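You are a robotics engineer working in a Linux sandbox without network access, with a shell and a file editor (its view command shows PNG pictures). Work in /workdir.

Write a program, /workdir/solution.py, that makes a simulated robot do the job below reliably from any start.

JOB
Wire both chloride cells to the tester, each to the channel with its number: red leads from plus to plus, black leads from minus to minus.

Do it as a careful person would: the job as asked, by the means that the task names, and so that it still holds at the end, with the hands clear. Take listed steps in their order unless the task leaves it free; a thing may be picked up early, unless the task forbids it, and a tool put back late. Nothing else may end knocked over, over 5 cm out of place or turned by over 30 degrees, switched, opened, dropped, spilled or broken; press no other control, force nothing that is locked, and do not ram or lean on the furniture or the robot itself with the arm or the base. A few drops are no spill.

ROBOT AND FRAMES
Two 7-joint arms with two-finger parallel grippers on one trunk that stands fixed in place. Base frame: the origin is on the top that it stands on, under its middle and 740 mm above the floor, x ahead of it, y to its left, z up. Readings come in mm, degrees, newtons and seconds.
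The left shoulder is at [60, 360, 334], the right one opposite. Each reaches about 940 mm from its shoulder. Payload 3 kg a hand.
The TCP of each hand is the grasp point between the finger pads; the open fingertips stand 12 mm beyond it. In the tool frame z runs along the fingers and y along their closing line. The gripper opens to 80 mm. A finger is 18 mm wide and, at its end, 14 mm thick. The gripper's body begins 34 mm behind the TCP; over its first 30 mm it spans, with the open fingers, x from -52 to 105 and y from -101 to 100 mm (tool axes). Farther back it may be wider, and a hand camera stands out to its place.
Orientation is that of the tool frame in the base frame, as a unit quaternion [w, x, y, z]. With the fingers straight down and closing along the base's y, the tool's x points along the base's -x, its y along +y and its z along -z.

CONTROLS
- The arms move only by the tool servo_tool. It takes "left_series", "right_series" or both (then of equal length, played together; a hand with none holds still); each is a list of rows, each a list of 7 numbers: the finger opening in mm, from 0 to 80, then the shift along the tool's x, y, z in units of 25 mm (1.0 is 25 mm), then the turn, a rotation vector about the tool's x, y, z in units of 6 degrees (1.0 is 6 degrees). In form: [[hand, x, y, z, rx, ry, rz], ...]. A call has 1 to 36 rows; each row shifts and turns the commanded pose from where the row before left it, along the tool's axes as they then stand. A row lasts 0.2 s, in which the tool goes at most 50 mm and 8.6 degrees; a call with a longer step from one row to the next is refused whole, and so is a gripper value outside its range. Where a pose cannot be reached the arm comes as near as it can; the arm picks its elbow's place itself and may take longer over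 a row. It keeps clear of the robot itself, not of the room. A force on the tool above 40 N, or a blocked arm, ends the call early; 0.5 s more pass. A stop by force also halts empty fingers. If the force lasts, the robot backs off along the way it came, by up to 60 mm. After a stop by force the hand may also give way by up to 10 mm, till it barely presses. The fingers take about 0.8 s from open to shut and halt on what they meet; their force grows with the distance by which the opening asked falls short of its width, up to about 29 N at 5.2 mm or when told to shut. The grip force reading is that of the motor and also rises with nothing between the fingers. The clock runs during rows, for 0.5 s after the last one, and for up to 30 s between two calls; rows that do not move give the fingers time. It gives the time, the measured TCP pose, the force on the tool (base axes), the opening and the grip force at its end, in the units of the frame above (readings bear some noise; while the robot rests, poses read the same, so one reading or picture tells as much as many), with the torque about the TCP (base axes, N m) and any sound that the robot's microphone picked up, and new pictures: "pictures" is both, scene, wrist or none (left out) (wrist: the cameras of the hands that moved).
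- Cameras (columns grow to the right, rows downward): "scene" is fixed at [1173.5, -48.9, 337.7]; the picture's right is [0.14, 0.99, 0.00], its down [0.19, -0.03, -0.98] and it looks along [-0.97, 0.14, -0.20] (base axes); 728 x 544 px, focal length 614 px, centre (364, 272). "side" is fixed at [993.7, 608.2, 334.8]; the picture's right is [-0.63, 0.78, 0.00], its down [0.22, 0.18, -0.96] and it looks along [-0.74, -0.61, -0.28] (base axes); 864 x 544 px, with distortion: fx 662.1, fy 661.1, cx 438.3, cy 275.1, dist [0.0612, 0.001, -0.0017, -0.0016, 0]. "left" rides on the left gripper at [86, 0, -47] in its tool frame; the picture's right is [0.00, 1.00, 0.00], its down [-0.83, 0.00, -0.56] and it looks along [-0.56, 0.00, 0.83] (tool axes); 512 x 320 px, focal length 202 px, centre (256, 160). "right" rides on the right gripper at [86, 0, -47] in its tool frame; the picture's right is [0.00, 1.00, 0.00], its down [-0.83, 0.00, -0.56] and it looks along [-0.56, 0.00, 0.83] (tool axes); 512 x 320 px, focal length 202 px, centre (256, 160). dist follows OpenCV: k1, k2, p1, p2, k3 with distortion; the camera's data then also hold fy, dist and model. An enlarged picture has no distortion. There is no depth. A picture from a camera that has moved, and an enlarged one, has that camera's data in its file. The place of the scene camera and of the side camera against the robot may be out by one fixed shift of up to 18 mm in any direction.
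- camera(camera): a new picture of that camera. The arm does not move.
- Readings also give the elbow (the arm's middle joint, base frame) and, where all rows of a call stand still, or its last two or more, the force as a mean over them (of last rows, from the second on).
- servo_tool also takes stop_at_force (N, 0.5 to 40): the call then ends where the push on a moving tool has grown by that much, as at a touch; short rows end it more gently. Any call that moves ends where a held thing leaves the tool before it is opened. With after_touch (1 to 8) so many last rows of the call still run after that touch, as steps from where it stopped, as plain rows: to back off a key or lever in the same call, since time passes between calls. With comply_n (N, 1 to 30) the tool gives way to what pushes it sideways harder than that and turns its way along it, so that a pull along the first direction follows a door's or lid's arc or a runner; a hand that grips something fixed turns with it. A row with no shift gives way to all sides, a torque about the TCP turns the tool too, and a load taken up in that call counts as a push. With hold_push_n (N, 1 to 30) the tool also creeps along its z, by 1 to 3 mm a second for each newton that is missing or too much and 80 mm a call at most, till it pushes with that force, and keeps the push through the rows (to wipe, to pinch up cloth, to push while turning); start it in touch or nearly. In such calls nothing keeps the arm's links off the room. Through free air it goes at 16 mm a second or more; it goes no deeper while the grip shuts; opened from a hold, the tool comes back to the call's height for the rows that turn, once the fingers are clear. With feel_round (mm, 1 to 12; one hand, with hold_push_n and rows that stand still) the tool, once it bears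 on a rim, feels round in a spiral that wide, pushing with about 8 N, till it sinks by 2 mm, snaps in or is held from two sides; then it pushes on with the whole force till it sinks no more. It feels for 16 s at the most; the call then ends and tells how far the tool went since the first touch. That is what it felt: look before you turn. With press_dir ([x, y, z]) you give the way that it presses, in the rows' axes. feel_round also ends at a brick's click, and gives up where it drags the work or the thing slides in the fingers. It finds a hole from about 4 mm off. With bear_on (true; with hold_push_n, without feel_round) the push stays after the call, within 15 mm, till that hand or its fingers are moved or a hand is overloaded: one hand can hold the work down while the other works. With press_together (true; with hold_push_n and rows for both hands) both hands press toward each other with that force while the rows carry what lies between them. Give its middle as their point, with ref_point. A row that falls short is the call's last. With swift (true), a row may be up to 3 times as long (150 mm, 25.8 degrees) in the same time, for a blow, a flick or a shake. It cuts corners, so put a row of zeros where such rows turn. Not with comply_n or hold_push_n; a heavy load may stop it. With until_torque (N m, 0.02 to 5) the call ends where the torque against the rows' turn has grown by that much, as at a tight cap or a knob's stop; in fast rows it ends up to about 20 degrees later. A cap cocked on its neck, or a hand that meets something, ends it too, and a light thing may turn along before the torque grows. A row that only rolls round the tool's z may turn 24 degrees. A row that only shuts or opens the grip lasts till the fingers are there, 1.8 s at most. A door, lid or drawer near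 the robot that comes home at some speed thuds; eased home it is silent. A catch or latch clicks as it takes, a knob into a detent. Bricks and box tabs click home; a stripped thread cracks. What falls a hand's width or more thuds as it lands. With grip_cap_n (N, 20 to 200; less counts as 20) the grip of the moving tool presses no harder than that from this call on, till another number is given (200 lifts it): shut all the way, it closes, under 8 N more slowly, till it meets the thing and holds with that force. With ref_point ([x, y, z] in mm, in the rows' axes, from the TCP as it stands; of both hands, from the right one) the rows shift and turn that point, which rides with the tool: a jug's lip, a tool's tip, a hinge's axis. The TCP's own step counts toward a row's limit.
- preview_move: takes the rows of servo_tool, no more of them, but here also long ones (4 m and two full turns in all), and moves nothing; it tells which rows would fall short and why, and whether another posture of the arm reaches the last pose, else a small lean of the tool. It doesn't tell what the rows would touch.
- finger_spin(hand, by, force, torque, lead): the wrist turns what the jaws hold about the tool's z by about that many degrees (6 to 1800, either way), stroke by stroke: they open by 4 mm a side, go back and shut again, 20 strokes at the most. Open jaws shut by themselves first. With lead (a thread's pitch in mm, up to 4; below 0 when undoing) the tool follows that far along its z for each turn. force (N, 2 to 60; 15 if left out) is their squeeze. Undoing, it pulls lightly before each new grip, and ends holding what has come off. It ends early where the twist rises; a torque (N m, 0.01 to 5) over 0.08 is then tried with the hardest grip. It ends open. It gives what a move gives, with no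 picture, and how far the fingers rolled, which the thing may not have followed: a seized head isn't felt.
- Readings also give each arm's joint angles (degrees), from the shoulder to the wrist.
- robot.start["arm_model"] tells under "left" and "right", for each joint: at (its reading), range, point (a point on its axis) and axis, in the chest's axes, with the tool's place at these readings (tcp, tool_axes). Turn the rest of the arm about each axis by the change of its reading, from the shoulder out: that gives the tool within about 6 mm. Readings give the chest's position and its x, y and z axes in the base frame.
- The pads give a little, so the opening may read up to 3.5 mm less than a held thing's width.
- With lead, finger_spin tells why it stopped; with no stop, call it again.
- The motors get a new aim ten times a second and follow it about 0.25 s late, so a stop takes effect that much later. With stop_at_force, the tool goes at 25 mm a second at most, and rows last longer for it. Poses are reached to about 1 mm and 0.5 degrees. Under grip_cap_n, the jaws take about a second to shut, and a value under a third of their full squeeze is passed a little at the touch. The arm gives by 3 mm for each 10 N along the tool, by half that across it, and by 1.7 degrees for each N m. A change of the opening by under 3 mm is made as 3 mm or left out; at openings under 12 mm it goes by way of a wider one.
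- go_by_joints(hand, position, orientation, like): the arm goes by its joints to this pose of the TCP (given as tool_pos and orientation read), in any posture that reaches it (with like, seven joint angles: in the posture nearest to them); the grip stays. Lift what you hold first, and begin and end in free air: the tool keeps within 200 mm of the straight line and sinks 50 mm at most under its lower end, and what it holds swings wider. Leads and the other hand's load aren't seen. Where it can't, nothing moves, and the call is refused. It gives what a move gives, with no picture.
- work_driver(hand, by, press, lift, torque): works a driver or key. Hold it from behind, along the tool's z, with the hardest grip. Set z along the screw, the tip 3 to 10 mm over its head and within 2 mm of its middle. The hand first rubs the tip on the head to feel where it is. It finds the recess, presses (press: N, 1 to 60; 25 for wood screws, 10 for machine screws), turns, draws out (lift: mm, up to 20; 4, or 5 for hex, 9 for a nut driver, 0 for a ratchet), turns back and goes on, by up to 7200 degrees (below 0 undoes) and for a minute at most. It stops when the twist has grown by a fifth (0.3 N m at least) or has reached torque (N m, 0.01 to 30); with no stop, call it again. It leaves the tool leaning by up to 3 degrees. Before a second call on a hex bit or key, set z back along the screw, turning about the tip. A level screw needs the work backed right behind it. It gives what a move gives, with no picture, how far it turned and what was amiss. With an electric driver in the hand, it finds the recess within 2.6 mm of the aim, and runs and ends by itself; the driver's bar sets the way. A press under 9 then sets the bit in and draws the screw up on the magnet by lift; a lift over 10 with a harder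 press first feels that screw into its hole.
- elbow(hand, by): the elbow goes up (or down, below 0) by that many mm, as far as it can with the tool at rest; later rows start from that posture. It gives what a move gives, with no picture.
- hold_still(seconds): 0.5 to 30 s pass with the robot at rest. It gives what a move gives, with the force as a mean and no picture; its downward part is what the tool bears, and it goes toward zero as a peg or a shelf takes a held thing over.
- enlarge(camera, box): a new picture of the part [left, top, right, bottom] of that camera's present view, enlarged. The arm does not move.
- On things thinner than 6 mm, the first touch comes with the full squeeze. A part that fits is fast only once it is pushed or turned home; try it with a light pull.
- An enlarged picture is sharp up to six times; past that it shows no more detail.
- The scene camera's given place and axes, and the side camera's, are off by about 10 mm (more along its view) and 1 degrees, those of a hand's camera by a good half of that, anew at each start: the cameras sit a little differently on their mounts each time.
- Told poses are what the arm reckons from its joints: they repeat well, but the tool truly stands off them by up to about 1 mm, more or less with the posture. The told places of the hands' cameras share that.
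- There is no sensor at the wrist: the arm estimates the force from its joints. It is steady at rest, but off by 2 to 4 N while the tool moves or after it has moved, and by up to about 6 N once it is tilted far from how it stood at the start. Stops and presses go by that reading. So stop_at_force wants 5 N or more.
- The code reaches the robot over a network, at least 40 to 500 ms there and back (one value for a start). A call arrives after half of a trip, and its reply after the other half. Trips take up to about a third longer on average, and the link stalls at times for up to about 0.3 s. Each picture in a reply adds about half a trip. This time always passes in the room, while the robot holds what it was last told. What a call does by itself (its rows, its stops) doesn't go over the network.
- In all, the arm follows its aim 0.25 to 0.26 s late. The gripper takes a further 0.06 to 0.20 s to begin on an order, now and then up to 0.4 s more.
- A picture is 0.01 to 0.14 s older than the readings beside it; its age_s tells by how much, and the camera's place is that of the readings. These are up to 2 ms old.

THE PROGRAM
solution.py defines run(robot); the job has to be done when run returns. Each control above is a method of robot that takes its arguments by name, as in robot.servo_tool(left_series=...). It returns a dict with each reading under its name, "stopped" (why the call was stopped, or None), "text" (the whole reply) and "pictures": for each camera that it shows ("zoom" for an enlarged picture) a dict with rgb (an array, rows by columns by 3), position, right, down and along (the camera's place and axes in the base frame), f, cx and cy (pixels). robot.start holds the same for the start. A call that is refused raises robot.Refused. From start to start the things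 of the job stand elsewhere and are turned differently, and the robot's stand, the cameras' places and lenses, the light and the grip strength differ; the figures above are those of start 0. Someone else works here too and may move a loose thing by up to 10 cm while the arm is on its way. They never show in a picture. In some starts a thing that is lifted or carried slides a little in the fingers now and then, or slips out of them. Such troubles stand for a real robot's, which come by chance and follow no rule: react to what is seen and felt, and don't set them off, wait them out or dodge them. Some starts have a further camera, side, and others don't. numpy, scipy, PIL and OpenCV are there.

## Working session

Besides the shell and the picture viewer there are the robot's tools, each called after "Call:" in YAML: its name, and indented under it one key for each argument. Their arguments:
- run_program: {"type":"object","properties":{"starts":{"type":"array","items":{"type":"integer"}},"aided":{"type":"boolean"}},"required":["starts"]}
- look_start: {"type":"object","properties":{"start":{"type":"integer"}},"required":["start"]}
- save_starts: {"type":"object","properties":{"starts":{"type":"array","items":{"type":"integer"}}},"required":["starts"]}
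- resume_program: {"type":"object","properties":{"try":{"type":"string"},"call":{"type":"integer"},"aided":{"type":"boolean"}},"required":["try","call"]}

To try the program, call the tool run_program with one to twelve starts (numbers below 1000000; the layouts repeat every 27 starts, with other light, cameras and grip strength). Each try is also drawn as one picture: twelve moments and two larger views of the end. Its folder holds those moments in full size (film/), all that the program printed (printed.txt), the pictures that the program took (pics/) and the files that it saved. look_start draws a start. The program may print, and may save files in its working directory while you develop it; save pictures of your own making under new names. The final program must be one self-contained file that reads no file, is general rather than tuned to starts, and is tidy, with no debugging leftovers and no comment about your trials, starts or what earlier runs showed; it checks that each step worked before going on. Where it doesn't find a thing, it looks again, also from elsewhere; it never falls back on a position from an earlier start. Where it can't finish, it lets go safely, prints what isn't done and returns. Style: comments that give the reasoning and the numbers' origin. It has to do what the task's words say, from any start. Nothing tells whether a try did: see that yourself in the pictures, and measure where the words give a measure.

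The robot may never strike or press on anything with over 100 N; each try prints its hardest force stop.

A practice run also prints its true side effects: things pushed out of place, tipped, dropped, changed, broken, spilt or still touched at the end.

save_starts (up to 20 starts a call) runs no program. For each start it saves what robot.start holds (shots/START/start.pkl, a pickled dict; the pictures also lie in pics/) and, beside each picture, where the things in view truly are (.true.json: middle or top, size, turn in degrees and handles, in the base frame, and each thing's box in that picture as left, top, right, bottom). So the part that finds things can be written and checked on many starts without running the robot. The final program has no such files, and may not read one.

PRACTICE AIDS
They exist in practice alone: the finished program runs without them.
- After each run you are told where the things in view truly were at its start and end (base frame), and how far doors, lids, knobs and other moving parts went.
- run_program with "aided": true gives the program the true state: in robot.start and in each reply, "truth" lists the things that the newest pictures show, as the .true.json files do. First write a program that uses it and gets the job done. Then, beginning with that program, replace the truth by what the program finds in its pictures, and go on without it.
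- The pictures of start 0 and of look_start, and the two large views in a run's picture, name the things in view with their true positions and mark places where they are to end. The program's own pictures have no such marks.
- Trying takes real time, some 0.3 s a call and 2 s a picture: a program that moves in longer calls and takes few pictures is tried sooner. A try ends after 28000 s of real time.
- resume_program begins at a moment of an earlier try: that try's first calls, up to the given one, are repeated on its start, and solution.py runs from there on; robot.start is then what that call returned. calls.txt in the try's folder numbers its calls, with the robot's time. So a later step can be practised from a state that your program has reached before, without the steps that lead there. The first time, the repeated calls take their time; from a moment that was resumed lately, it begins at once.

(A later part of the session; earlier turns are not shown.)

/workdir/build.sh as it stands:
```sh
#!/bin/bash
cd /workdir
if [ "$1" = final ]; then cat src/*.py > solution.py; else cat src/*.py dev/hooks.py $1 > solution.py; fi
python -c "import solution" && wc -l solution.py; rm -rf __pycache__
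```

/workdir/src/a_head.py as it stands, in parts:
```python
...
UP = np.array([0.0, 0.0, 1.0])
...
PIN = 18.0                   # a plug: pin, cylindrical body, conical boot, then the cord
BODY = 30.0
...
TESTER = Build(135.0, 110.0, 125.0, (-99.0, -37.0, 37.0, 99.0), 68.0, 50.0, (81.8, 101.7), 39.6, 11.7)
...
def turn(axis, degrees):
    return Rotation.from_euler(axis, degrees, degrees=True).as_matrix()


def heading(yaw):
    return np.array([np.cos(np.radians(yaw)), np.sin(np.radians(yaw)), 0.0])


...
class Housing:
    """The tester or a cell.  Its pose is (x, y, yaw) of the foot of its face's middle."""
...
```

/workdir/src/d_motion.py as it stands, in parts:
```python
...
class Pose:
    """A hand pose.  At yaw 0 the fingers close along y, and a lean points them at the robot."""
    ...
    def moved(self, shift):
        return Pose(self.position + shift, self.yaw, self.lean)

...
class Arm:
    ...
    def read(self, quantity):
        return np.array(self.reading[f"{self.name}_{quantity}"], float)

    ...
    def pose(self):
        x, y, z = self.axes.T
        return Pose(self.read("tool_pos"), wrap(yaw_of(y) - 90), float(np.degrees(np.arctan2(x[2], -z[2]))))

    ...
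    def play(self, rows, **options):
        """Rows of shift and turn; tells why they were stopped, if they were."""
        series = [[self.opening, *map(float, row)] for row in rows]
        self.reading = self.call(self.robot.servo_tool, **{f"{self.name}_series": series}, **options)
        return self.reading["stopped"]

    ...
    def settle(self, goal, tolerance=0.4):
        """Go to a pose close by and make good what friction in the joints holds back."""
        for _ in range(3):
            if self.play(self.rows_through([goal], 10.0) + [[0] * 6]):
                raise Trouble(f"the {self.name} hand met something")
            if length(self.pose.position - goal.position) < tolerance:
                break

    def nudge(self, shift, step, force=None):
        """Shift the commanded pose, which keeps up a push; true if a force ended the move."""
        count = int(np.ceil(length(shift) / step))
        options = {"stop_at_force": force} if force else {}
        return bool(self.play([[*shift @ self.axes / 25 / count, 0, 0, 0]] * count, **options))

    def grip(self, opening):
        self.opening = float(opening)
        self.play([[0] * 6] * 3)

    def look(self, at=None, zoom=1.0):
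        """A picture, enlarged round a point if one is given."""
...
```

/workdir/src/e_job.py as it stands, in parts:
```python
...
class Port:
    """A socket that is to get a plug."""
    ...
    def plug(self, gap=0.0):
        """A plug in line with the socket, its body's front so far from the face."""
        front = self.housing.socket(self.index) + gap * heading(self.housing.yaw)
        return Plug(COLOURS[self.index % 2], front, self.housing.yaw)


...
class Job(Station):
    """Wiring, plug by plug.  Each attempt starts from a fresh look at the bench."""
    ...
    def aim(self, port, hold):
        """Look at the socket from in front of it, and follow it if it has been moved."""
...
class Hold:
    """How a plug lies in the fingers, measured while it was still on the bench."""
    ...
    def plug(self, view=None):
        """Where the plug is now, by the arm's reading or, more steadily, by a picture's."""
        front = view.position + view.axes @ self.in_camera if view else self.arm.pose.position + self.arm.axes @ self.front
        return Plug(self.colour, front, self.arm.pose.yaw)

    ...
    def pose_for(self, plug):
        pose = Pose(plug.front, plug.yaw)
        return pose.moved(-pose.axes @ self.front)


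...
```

```bash
cd /workdir && cut -c1-170 runs/004_start0/printed.txt | head -70; cat dev/e4.py; cut -c1-170 runs/005_start0/printed.txt | tail -50
```

```text
 t 21.0 [358.7, -152.7, 54.0] [-0.36, -0.017, 0.933, -0.007] F [0.3, -0.1, -0.8] T [0.1, 0.18, 0.02] w 11.8 29.1 q [19.2, 23.7, 7.8, 134.8, 15.4, 61.7, 13.1]
 t 22.1 [336.7, -152.9, 54.7] [-0.359, -0.018, 0.933, -0.008] F [-0.1, 0.0, 0.1] T [0.24, 0.13, -0.03] w 11.8 28.9 q [19.7, 21.6, 8.7, 138.7, 16.6, 59.7, 13.1]
0 -1.5 [-2.1 -0.7  0.2] [0.2, -0.6, 0.8] 11.8 None []
1 0.0 [-0.2 -0.2  0.2] [0.5, -0.3, 1.0] 11.8 None []
2 1.5 [ 1.4 -0.4 -0.4] [0.6, 0.0, -0.1] 11.8 None []
3 3.0 [ 2.4 -0.6 -0.3] [1.0, 0.1, 0.7] 11.8 None []
4 4.5 [ 4.1 -0.2 -0.4] [2.1, 0.1, 0.4] 11.8 None []
5 6.0 [ 4.7 -0.3 -0.6] [3.8, -0.8, -0.2] 11.8 None []
    black plug [322.0, -154.0, 45.0] 93.0 90 [38.0, 52.0]
    chloride cell [235.0, -205.0, 72.0] 92.0 0 [0.0, 144.0]
6 7.5 [ 5.5 -0.1 -0.8] [5.0, 1.3, -1.1] 11.8 None []
7 9.0 [ 6.5 -0.1 -0.9] [6.8, -1.2, -1.5] 11.8 None []
8 10.5 [ 9.4  0.1 -0.7] [4.0, 0.5, 0.2] 11.8 None []
9 12.0 [10.9  0.3 -0.5] [3.9, -0.3, 1.0] 11.8 None []
10 13.5 [11.5  0.2 -0.6] [6.0, 0.0, 0.8] 11.8 None []
11 15.0 [12.1  0.2 -0.7] [7.9, 2.6, 0.0] 11.8 None []
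    black plug [315.0, -154.0, 45.0] 92.0 90 [38.0, 52.0]
    chloride cell [235.0, -205.0, 72.0] 92.0 0 [0.0, 144.0]
12 16.5 [12.6  0.2 -0.8] [10.1, 1.8, -0.8] 11.8 None []
13 18.0 [12.9  0.5 -0.9] [11.6, 1.0, 1.4] 11.8 None []
14 19.5 [13.4  0.5 -1. ] [13.9, 0.3, 1.2] 11.8 None []
15 21.0 [13.9  0.5 -1.3] [15.9, -0.1, 0.2] 11.8 None []
16 22.5 [18.1  0.5 -0.9] [10.6, -0.4, 1.5] 11.8 None ['heard']
17 24.0 [18.1  0.5 -1. ] [13.2, 1.1, 0.9] 11.8 None []
    black plug [309.0, -154.0, 45.0] 92.0 90 [38.0, 52.0]
    chloride cell [235.0, -205.0, 72.0] 92.0 0 [0.0, 144.0]
18 25.5 [18.6  0.1 -1.1] [17.3, 1.1, -0.7] 11.8 None []
time_s: 49.2
left_tool_pos: [551.6, 287.7, 355.1]
left_orientation: [0.0, 0.0, 1.0, 0.0]
left_contact_force: [-0.5, 1.4, 0.6]
left_mean force: [-0.46, 1.45, 0.56]
left_ft_torque: [-0.33, 0.11, 0.08]
left_gripper_width: 79.9
left_grip_force: 0.1
left_joint angles: [5.4, -9.6, 2.8, 126.1, 0.5, 63.6, 7.9]
left_elbow: [88.1, 353.1, 659.0]
right_tool_pos: [315.0, -153.7, 55.7]
right_orientation: [-0.351, -0.017, 0.936, -0.006]
right_contact_force: [17.3, 1.1, -0.7]
right_mean force: [17.27, 1.08, -0.68]
right_ft_torque: [0.26, 0.02, -0.02]
right_gripper_width: 11.8
right_grip_force: 29.2
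right_joint angles: [20.1, 18.9, 9.8, 143.1, 18.3, 56.7, 13.0]
right_elbow: [223.8, -284.9, 607.1]
right joints allow a turn about the tool's z of: [110.0, -280.0]
chest position: [0.0, 0.1, 333.8]
chest axes: [[1.0, 0.0, 0.0], [0.0, 1.0, 0.0], [0.0, 0.0, 1.0]]
    black plug [309.0, -154.0, 45.0] 92.0 90 [38.0, 52.0]
    chloride cell [235.0, -205.0, 72.0] 93.0 0 [0.0, 144.0]
def proj(p, X):
    d = np.array(X,float)-p['position']; z = d@p['along']
    return np.array([p['cx']+p['f']*(d@p['right'])/z, p['cy']+p['f']*(d@p['down'])/z])
def campose(g,h):
    p,R=g.pose(h)
    return dict(position=p+R@[86,0,-47], right=R@[0,1,0], down=R@[-.8264,0,-.5632], along=R@[-.5632,0,.8264], f=201.6,cx=256,cy=160)
def zoom(g,h,name,X,k):
    u,v=proj(campose(g,h),X); w,hh=256/k,160/k
    u=np.clip(u,w,512-w); v=np.clip(v,hh,320-hh)
    return g.snap(h,name,[u-w,v-hh,u+w,v+hh])
def tr(robot):
    for t in robot.camera(camera='side')['truth']:
        if (t['name']=='black plug' and t['centre'][2]>20) or (t['name']=='chloride cell' and t['centre'][1]<0): print('   ',t['name'],t['centre'],t['yaw'],t['tilt'],t['foot_top_z'])

def run(robot):
    g = Rig(robot); h='right'; g.grip[h]=0
    R=ori(2,42); n=np.array([np.cos(.035),np.sin(.035),0])
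    T0=np.array([298.5,-154.4,54.6])+35.1*n
    for off in [(0,1,0),(0,2,0),(0,3,0),(0,-1.5,0),(0,-2.5,0),(0,0,1),(0,0,2),(0,0,3),(0,0,-1.5),(0,0,-2.5),(0,0,0)]:
        T=T0+off
        g.move(h,[(T+n*12,R)],step=10); g.move(h,[(T+n*5,R)],step=4,still=1); a=(g.pose(h)[0]-T0).round(1)
        l=g.move(h,[(T-n*9,R)],step=2,stop_at_force=9)
        print(off,a,'->',(g.pose(h)[0]-T0).round(1),l['right_contact_force'],l['right_gripper_width'],l.get('heard'))
        g.move(h,[(g.pose(h)[0]+n*20,R)],step=4)
    tr(robot)
    g.move(h,[(T+n*5,R)],step=4,still=1)
    l=g.move(h,[(T-n*26,R)],step=2,stop_at_force=22); g.show(h); print(l.get('heard'))
    d=(R.T@(-n)*1.5/25).tolist()
    for i in range(9):
        g.last=robot.servo_tool(right_series=[[0,*d,0,0,0]]+[[0]*7]*3); l=g.last
        print(i,(T-l['right_tool_pos']).round(1),l['right_contact_force'],l['right_gripper_width'],l['stopped'],l.get('heard'))
        if i%3==2: tr(robot)
STOP stopped in row 8 (right hand): the force on the tool changed by as much as was asked; the commanded pose now lies on the row's line, as far along as the tool got
(0, 1, 0) [ 5.3  1.  -0.3] -> [-7.6  0.1  0. ] [-1.0, -0.5, -0.2] 11.8 None
STOP stopped in row 7 (right hand): the force on the tool changed by as much as was asked; the commanded pose now lies on the row's line, as far along as the tool got
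(0, 2, 0) [4.1 2.3 0.1] -> [-1.2  1.3  0. ] [-1.3, 0.8, 0.3] 11.8 None
STOP stopped in row 6 (right hand): the force on the tool changed by as much as was asked; the commanded pose now lies on the row's line, as far along as the tool got
(0, 3, 0) [4.7 2.8 0.4] -> [-0.1  2.3  0.2] [1.7, 0.3, 0.5] 11.8 None
(0, -1.5, 0) [ 4.3 -1.3 -0.7] -> [-6.3 -1.3  1.2] [7.3, 6.0, -1.5] 11.8 None
STOP stopped in row 7 (right hand): the force on the tool changed by as much as was asked; the commanded pose now lies on the row's line, as far along as the tool got
(0, -2.5, 0) [ 4.6 -1.9  0.3] -> [-1.6 -2.2  0.3] [-0.6, 1.5, 0.7] 11.8 None
(0, 0, 1) [5.7 0.3 0.3] -> [-7.  -0.5  1.5] [7.9, -1.0, -2.0] 11.8 None
(0, 0, 2) [ 4.6 -0.6  2.1] -> [-6.3 -0.4  1.8] [5.5, -1.7, -1.4] 11.8 None
STOP stopped in row 7 (right hand): the force on the tool changed by as much as was asked; the commanded pose now lies on the row's line, as far along as the tool got
(0, 0, 3) [5.2 0.5 3.1] -> [-1.7 -0.1  3.2] [1.1, 1.1, -1.0] 11.8 None
STOP stopped in row 7 (right hand): the force on the tool changed by as much as was asked; the commanded pose now lies on the row's line, as far along as the tool got
(0, 0, -1.5) [ 4.3  0.7 -1.4] -> [-0.6 -0.4 -1.3] [1.3, -0.3, 0.5] 11.8 None
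STOP stopped in row 7 (right hand): the force on the tool changed by as much as was asked; the commanded pose now lies on the row's line, as far along as the tool got
(0, 0, -2.5) [ 4.7  0.3 -2.3] -> [-0.5 -0.  -2.4] [1.3, 1.1, -0.2] 11.8 None
STOP stopped in row 6 (right hand): the force on the tool changed by as much as was asked; the commanded pose now lies on the row's line, as far along as the tool got
(0, 0, 0) [ 4.8  0.2 -0.2] -> [-0.6 -0.3  0.9] [2.1, 1.0, -0.3] 11.8 None
    black plug [347.0, -153.0, 43.0] 92.0 84 [34.0, 53.0]
    chloride cell [235.0, -205.0, 72.0] 92.0 0 [0.0, 144.0]
STOP stopped in row 14 (right hand): the force on the tool changed by as much as was asked; the commanded pose now lies on the row's line, as far along as the tool got
 t 89.0 [325.8, -153.0, 58.7] [-0.348, -0.017, 0.937, -0.005] F [-1.1, 1.2, 0.3] T [0.18, 0.04, 0.01] w 11.1 28.7 q [18.9, 19.2, 10.3, 141.8, 17.3, 57.5, 13.5]
None
0 [ 9.2 -0.4 -4.2] [-0.4, 0.9, -0.3] 11.1 None None
1 [ 9.5 -0.5 -4.3] [2.0, 0.3, -0.7] 11.1 None None
2 [10.  -0.4 -4.6] [5.0, 2.0, -1.8] 11.1 None None
    black plug [325.0, -153.0, 48.0] 85.0 71 [30.0, 65.0]
    chloride cell [235.0, -205.0, 72.0] 93.0 0 [0.0, 144.0]
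3 [10.4 -0.4 -5.8] [8.2, 1.5, -0.5] 11.1 None None
4 [10.7 -0.4 -6.2] [10.2, 0.8, 1.1] 11.1 None None
5 [10.9 -0.3 -6.4] [12.5, 0.1, 2.5] 11.1 None None
    black plug [324.0, -153.0, 49.0] 84.0 67 [30.0, 68.0]
    chloride cell [235.0, -205.0, 72.0] 93.0 0 [0.0, 144.0]
6 [11.4 -0.5 -6.9] [13.6, -0.2, 3.6] 11.1 None None
7 [12.6 -0.3 -7.8] [14.4, 1.6, 4.1] 11.1 None None
8 [16.5 -0.5 -6.1] [10.1, 0.4, 2.8] 11.5 None None
    black plug [320.0, -153.0, 49.0] 78.0 51 [24.0, 74.0]
    chloride cell [235.0, -205.0, 72.0] 93.0 0 [0.0, 144.0]
```

```bash
cd /workdir && sed -n '38,62p' runs/011_start0/calls.txt; grep -h "w 4[0-9]" runs/009_start1/printed.txt | head -3 | cut -c1-200
cat > dev/x1.py <<'E'

MODE = 'brisk'
def run(robot):
    job = Job(robot); arm = job.arms[0]; arm.opening = 0.0
    arm.reading = robot.hold_still(seconds=0.5)
    def cell():
        for t in robot.camera(camera='side')['truth']:
            if (t['name']=='black plug' and t['centre'][2]>20) or (t['name']=='chloride cell' and t['centre'][1]<0): print('   ',t['name'],t['centre'],t['yaw'],t['tilt'])
    out = heading(2.5); p0 = arm.pose.position
    print(p0, arm.read('contact_force')); cell()
    def go(*ds, down=0):
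        arm.play([[*(-d * out - down * d / ds[0] * UP) @ arm.axes / 25, 0, 0, 0] for d in ds])
        print(ds, (arm.pose.position - p0) @ turn('z', 2.5), arm.read('contact_force'), arm.reading.get('heard'), arm.reading['stopped'])
    go(16, down=1.2); cell(); go(-2); go(-2); cell()
E
./build.sh dev/x1.py
```

```text
38 54.6 s enlarge
39 56.7 s servo_tool
40 56.8 s enlarge
41 59.5 s servo_tool
42 59.6 s enlarge
43 61.2 s servo_tool
44 63.0 s servo_tool
45 64.4 s servo_tool
46 64.5 s enlarge
47 66.8 s servo_tool
48 66.9 s camera
49 69.1 s servo_tool
50 69.2 s enlarge
51 71.3 s servo_tool
52 72.7 s servo_tool
53 73.5 s servo_tool
54 74.3 s servo_tool
55 75.1 s servo_tool
56 75.9 s servo_tool
57 76.7 s servo_tool
58 77.5 s servo_tool
59 78.2 s servo_tool
60 79.0 s servo_tool
61 79.8 s servo_tool
62 81.4 s servo_tool
 t 8.4 [202.1, -37.5, 128.5] [-0.293, -0.198, 0.933, -0.062] F [-0.6, 3.5, 1.9] T [-0.17, -0.4, 0.32] w 45.0 40.0 q [37.1, 6.1, 20.7, 144.9, 19.2, 60.5, 20.1]
 t 10.8 [209.8, -40.8, 128.7] [-0.295, -0.172, 0.938, -0.052] F [-4.1, 7.5, 3.6] T [-0.28, 0.23, 0.2] w 45.0 39.7 q [36.2, 5.9, 19.9, 145.3, 20.5, 60.0, 20.5]
 t 12.0 [218.8, -44.6, 128.5] [-0.296, -0.142, 0.944, -0.043] F [-6.2, 9.8, 1.8] T [-0.29, -0.61, -0.28] w 44.7 40.0 q [35.2, 5.5, 19.0, 145.7, 21.8, 59.5, 21.2]
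1439 solution.py
```

Call:
resume_program:
  try: "011_start0"
  call: 51
  aided: true

```text
start 0: the program ran to its end; ended at 75 s after 7 calls; force stops 0; side effects: cl black1 lead a is still touched; picture: runs/012_start0/film.png
truly, at the start (base frame, mm): black lead middle [509.0, -234.0, 3.0]; black plug middle [408.0, -304.0, 7.0], turned 94.0 degrees; black plug middle [399.0, -181.0, 7.0], turned 94.0 degrees; red lead middle [492.0, 121.0, 4.0]; red plug middle [425.0, 19.0, 7.0], turned 116.0 degrees; red plug middle [369.0, 129.0, 7.0], turned 117.0 degrees; black lead middle [551.0, 26.0, 3.0]; black plug middle [447.0, -40.0, 7.0], turned 92.0 degrees; black plug middle [443.0, 84.0, 7.0], turned 92.0 degrees; red lead middle [534.0, 419.0, 3.0]; red plug middle [477.0, 310.0, 7.0], turned 122.0 degrees; red plug middle [411.0, 415.0, 7.0], turned 122.0 degrees; chloride cell middle [242.0, 318.0, 72.0], turned 88.0 degrees; chloride cell middle [235.0, -205.0, 72.0], turned 92.0 degrees
truly, at the end (base frame, mm): black lead middle [455.0, -228.0, 16.0]; black plug middle [313.0, -251.0, 45.0], turned 93.0 degrees; black plug middle [398.0, -177.0, 6.0], turned 101.0 degrees; red lead middle [492.0, 121.0, 4.0]; red plug middle [425.0, 19.0, 7.0], turned 116.0 degrees; red plug middle [369.0, 129.0, 7.0], turned 117.0 degrees; black lead middle [551.0, 26.0, 3.0]; black plug middle [447.0, -40.0, 7.0], turned 92.0 degrees; black plug middle [443.0, 84.0, 7.0], turned 92.0 degrees; red lead middle [534.0, 419.0, 3.0]; red plug middle [477.0, 310.0, 7.0], turned 122.0 degrees; red plug middle [411.0, 415.0, 7.0], turned 122.0 degrees; chloride cell middle [233.0, -205.0, 72.0], turned 91.0 degrees; chloride cell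 middle [242.0, 318.0, 72.0], turned 88.0 degrees
[ 336.8 -248.1   54.1] [ 3.9  2.2 -1.6]
    black plug [322.0, -249.0, 45.0] 93.0 89
    chloride cell [235.0, -205.0, 72.0] 92.0 0
(16,) [-9.3 -2.1  0.4] [17.7 -6.2 -3.2] None None
    black plug [313.0, -251.0, 45.0] 93.0 89
    chloride cell [233.0, -205.0, 72.0] 91.0 0
(-2,) [-9.3 -2.1  0.3] [13.7 -7.7 -1.2] None None
(-2,) [-9.3 -2.1  0.2] [ 9.1 -6.1  0.3] None None
    black plug [313.0, -251.0, 45.0] 93.0 89
    chloride cell [233.0, -205.0, 72.0] 91.0 0
```

```bash
cd /workdir && sed -i 's/^    go(16.*/    go(-4); go(32, -15, down=0); cell(); go(-2); go(-2); cell()/' dev/x1.py && ./build.sh dev/x1.py
```

```text
1439 solution.py
```

Call:
resume_program:
  try: "011_start0"
  call: 51
  aided: true

```text
start 0: the program ran to its end; ended at 76 s after 8 calls; force stops 0; side effects: cl black1 lead a is still touched; picture: runs/013_start0/film.png
truly, at the start (base frame, mm): black lead middle [509.0, -234.0, 3.0]; black plug middle [408.0, -304.0, 7.0], turned 94.0 degrees; black plug middle [399.0, -181.0, 7.0], turned 94.0 degrees; red lead middle [492.0, 121.0, 4.0]; red plug middle [425.0, 19.0, 7.0], turned 116.0 degrees; red plug middle [369.0, 129.0, 7.0], turned 117.0 degrees; black lead middle [551.0, 26.0, 3.0]; black plug middle [447.0, -40.0, 7.0], turned 92.0 degrees; black plug middle [443.0, 84.0, 7.0], turned 92.0 degrees; red lead middle [534.0, 419.0, 3.0]; red plug middle [477.0, 310.0, 7.0], turned 122.0 degrees; red plug middle [411.0, 415.0, 7.0], turned 122.0 degrees; chloride cell middle [242.0, 318.0, 72.0], turned 88.0 degrees; chloride cell middle [235.0, -205.0, 72.0], turned 92.0 degrees
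truly, at the end (base frame, mm): black lead middle [453.0, -231.0, 15.0]; black plug middle [311.0, -250.0, 45.0], turned 93.0 degrees; black plug middle [398.0, -177.0, 6.0], turned 100.0 degrees; red lead middle [492.0, 121.0, 4.0]; red plug middle [425.0, 19.0, 7.0], turned 116.0 degrees; red plug middle [369.0, 129.0, 7.0], turned 117.0 degrees; black lead middle [551.0, 26.0, 3.0]; black plug middle [447.0, -40.0, 7.0], turned 92.0 degrees; black plug middle [443.0, 84.0, 7.0], turned 92.0 degrees; red lead middle [534.0, 419.0, 3.0]; red plug middle [477.0, 310.0, 7.0], turned 122.0 degrees; red plug middle [411.0, 415.0, 7.0], turned 122.0 degrees; chloride cell middle [225.0, -203.0, 72.0], turned 90.0 degrees; chloride cell middle [242.0, 318.0, 72.0], turned 88.0 degrees
[ 336.8 -248.1   54.1] [ 3.9  2.2 -1.6]
    black plug [322.0, -249.0, 45.0] 93.0 89
    chloride cell [235.0, -205.0, 72.0] 92.0 0
(-4,) [ 2.2 -0.1  0.2] [-3.3  1.2 -2.4] None None
(32, -15) [-16.35  -0.79  -0.5 ] [-5.8 -3.   0.1] None None
    black plug [307.0, -250.0, 45.0] 92.0 91
    chloride cell [225.0, -203.0, 72.0] 90.0 0
(-2,) [-14.43  -0.47  -0.7 ] [-6.3 -2.4 -1.7] None None
(-2,) [-12.63  -0.35  -0.4 ] [-7.5 -2.3 -1.5] None None
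    black plug [311.0, -250.0, 45.0] 93.0 90
    chloride cell [225.0, -203.0, 72.0] 90.0 0
```

```bash
cd /workdir && cat > dev/x2.py <<'E'

def run(robot):
    job = Job(robot); arm = job.arms[0]; arm.opening = 0.0; job.arm = arm
    arm.mount = np.array([0.89,-2.18,-4.59,-0.48,0.27,-0.07])
    arm.reading = robot.hold_still(seconds=0.5)
    job.tester = Housing(TESTER, [314.18, 49.25, -0.21])
    hold = Hold.__new__(Hold); hold.front = np.array([12.89, 0.02, 22.51])
    port = Port('t', job.tester, 0)
    job.aim(port, hold)
    out = heading(job.tester.yaw); side = heading(job.tester.yaw + 90)
    def push(home, feedback, line=None, n=14):
        log = []
        for i in range(n):
            p = arm.pose.position - home
            fix = np.zeros(3)
            if feedback: fix = -((p - line) - ((p - line) @ out) * out) * 1.0
            arm.play([[*(-1.3 * out + fix) @ arm.axes / 25, 0, 0, 0]])
            p = arm.pose.position - home; f = arm.read('contact_force')
            log.append(f"{18 - p @ out:.1f}({p @ side:.1f},{p[2]:.1f}):{f @ out:.0f}({f @ side:.0f},{f[2]:.0f})")
            if arm.reading.get('heard') or f @ out > 24: break
        print('   ', ' '.join(log[-8:]), arm.reading.get('heard'))
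    for off, fb, yaw in [((0, 0), 0, 0), ((0, 0), 1, 0), ((0.8, 0), 0, 0), ((-0.8, 0), 0, 0), ((0, -0.8), 0, 0), ((0, 0), 0, 2)]:
        def at(gap):
            p = port.plug(gap); p.yaw += yaw
            return hold.pose_for(p).moved(off[0] * side + off[1] * UP)
        arm.settle(at(PIN + 4)); a = arm.pose.position - at(PIN + 4).position
        arm.nudge(-13 * out, 2.0, force=9); home = hold.pose_for(port.plug(0)).position
        print(off, fb, yaw, a, 'probe', arm.pose.position - home)
        if (arm.pose.position - home) @ out < 14:
            push(home, fb, arm.pose.position - home)
        arm.nudge(32 * out, 3.0)
        v = arm.look(arm.pose.position + arm.axes @ hold.front, 3.0)
    off, yaw = (0, 0), 0
    for k in range(2):
        arm.settle(at(PIN + 4)); arm.nudge(-16 * out, 2.0, force=9); print('probe', arm.pose.position - home)
        depth = 18 - (arm.pose.position - home) @ out
        arm.grip(22); v = arm.look(port.plug(10).front, 3.0)
        pusher = lambda gap: Pose(port.plug(gap).at(BODY), port.housing.yaw).moved(-Pose(np.zeros(3), port.housing.yaw).axes @ [9, 0, 12])
        arm.settle(pusher(18 - depth + 2.5)); arm.grip(10.0); print('w', arm.width); v = arm.look(port.plug(20).front, 3.0)
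        push(pusher(0).position, k, arm.pose.position - pusher(0).position, 20)
        v = arm.look(port.plug(20).front, 3.0)
        arm.nudge(5 * out, 3.0); arm.grip(22); arm.settle(at(0)); arm.grip(0); arm.nudge(35 * out, 3.0)
E
./build.sh dev/x2.py
```

```text
1467 solution.py
```

Call:
resume_program:
  try: "011_start0"
  call: 48
  aided: true

```text
start 0: the program ran to its end; ended at 225 s after 153 calls; force stops 0; side effects: cl black1 lead a is still touched; picture: runs/014_start0/film.png
truly, at the start (base frame, mm): black lead middle [509.0, -234.0, 3.0]; black plug middle [408.0, -304.0, 7.0], turned 94.0 degrees; black plug middle [399.0, -181.0, 7.0], turned 94.0 degrees; red lead middle [492.0, 121.0, 4.0]; red plug middle [425.0, 19.0, 7.0], turned 116.0 degrees; red plug middle [369.0, 129.0, 7.0], turned 117.0 degrees; black lead middle [551.0, 26.0, 3.0]; black plug middle [447.0, -40.0, 7.0], turned 92.0 degrees; black plug middle [443.0, 84.0, 7.0], turned 92.0 degrees; red lead middle [534.0, 419.0, 3.0]; red plug middle [477.0, 310.0, 7.0], turned 122.0 degrees; red plug middle [411.0, 415.0, 7.0], turned 122.0 degrees; chloride cell middle [242.0, 318.0, 72.0], turned 88.0 degrees; chloride cell middle [235.0, -205.0, 72.0], turned 92.0 degrees
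truly, at the end (base frame, mm): black lead middle [459.0, -72.0, 17.0]; black plug middle [361.0, -48.0, 45.0], turned 91.0 degrees; black plug middle [403.0, -157.0, 6.0], turned 159.0 degrees; red lead middle [492.0, 121.0, 4.0]; red plug middle [425.0, 19.0, 7.0], turned 116.0 degrees; red plug middle [369.0, 129.0, 7.0], turned 117.0 degrees; black lead middle [551.0, 27.0, 3.0]; black plug middle [447.0, -39.0, 6.0], turned 95.0 degrees; black plug middle [443.0, 84.0, 7.0], turned 92.0 degrees; red lead middle [534.0, 419.0, 3.0]; red plug middle [477.0, 310.0, 7.0], turned 122.0 degrees; red plug middle [411.0, 415.0, 7.0], turned 122.0 degrees; chloride cell middle [235.0, -205.0, 72.0], turned 92.0 degrees; chloride cell middle [242.0, 318.0, 72.0], turned 88.0 degrees
aim t [1.96 1.08 0.23]
(0, 0) 0 0 [-0.31 -0.32  0.34] probe [ 9.59 -0.02  0.24]
    12.3(-0.4,0.9):15(-0,-5) 12.4(-0.4,1.1):18(-0,-6) 12.4(-0.4,1.1):19(-1,-4) 13.0(-0.6,1.2):23(-1,-5) 13.4(-0.6,1.4):23(-1,-5) 14.6(-0.4,1.5):23(-2,-5) 15.9(-0.8,2.0):23(-3,-5) 17.5(-0.6,2.1):23(-2,-3) None
(0, 0) 1 0 [-0.01 -0.22  0.44] probe [9.39 0.18 0.44]
    16.2(-0.1,0.7):6(-3,-2) 16.5(-0.0,0.6):7(-3,0) 16.8(0.3,0.7):9(-4,-1) 17.3(0.4,0.8):11(-5,1) 17.8(0.1,1.0):13(-2,-0) 18.2(0.1,0.9):15(-3,2) 20.8(0.3,0.7):12(-4,1) 22.3(0.2,0.5):12(-3,3) snap
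(0.8, 0) 0 0 [-0.21  0.28  0.04] probe [15.59  0.08 -0.26]
(-0.8, 0) 0 0 [-0.11  0.28  0.14] probe [16.19 -0.42  0.04]
(0, -0.8) 0 0 [ 0.49 -0.22 -0.16] probe [11.29 -0.32 -0.96]
    12.2(-0.2,-0.9):5(-1,-2) 12.5(-0.3,-0.6):7(-2,-2) 13.4(-0.6,-0.8):8(-2,-2) 14.0(-0.4,-0.7):9(-2,-2) 14.2(-0.4,-0.6):11(-3,-2) 14.6(-0.5,-0.5):13(-3,-3) 15.0(-0.5,-0.3):14(-3,-3) 18.9(-0.6,0.1):8(-0,-2) snap
(0, 0) 0 2 [ 0.7  -0.17  0.04] probe [11.69  0.98 -0.56]
    12.2(0.8,0.1):8(-1,-6) 12.2(0.8,0.1):9(-1,-4) 12.9(0.8,0.0):10(1,-4) 14.2(0.7,0.2):12(1,-5) 14.3(0.7,0.2):14(-1,-5) 14.6(0.3,0.7):16(1,-6) 14.9(0.1,1.0):17(1,-7) 14.9(-0.0,1.1):20(1,-9) None
probe [ 9.49 -0.12  0.34]
w 10.4
    12.7(0.3,1.2):6(-1,-2) 13.3(-0.2,1.5):8(-0,-1) 14.2(0.3,1.6):9(-2,-1) 14.8(-0.5,1.9):12(-1,-0) 15.1(-0.1,1.6):12(-2,0) 15.4(-0.3,1.9):16(-1,-0) 15.6(-0.3,2.2):18(-1,-0) 19.4(-0.1,2.1):13(-1,1) snap
probe [ 7.19  0.08 -0.16]
w 10.4
    12.6(0.1,0.2):4(-0,0) 13.1(0.4,0.9):6(-0,-0) 13.6(0.6,0.9):8(-0,-1) 14.0(0.7,0.4):10(-1,1) 14.1(0.8,0.4):12(-1,1) 14.4(0.8,0.5):14(-2,0) 15.4(0.3,0.6):15(-1,0) 19.5(0.7,0.1):11(-1,2) snap
```

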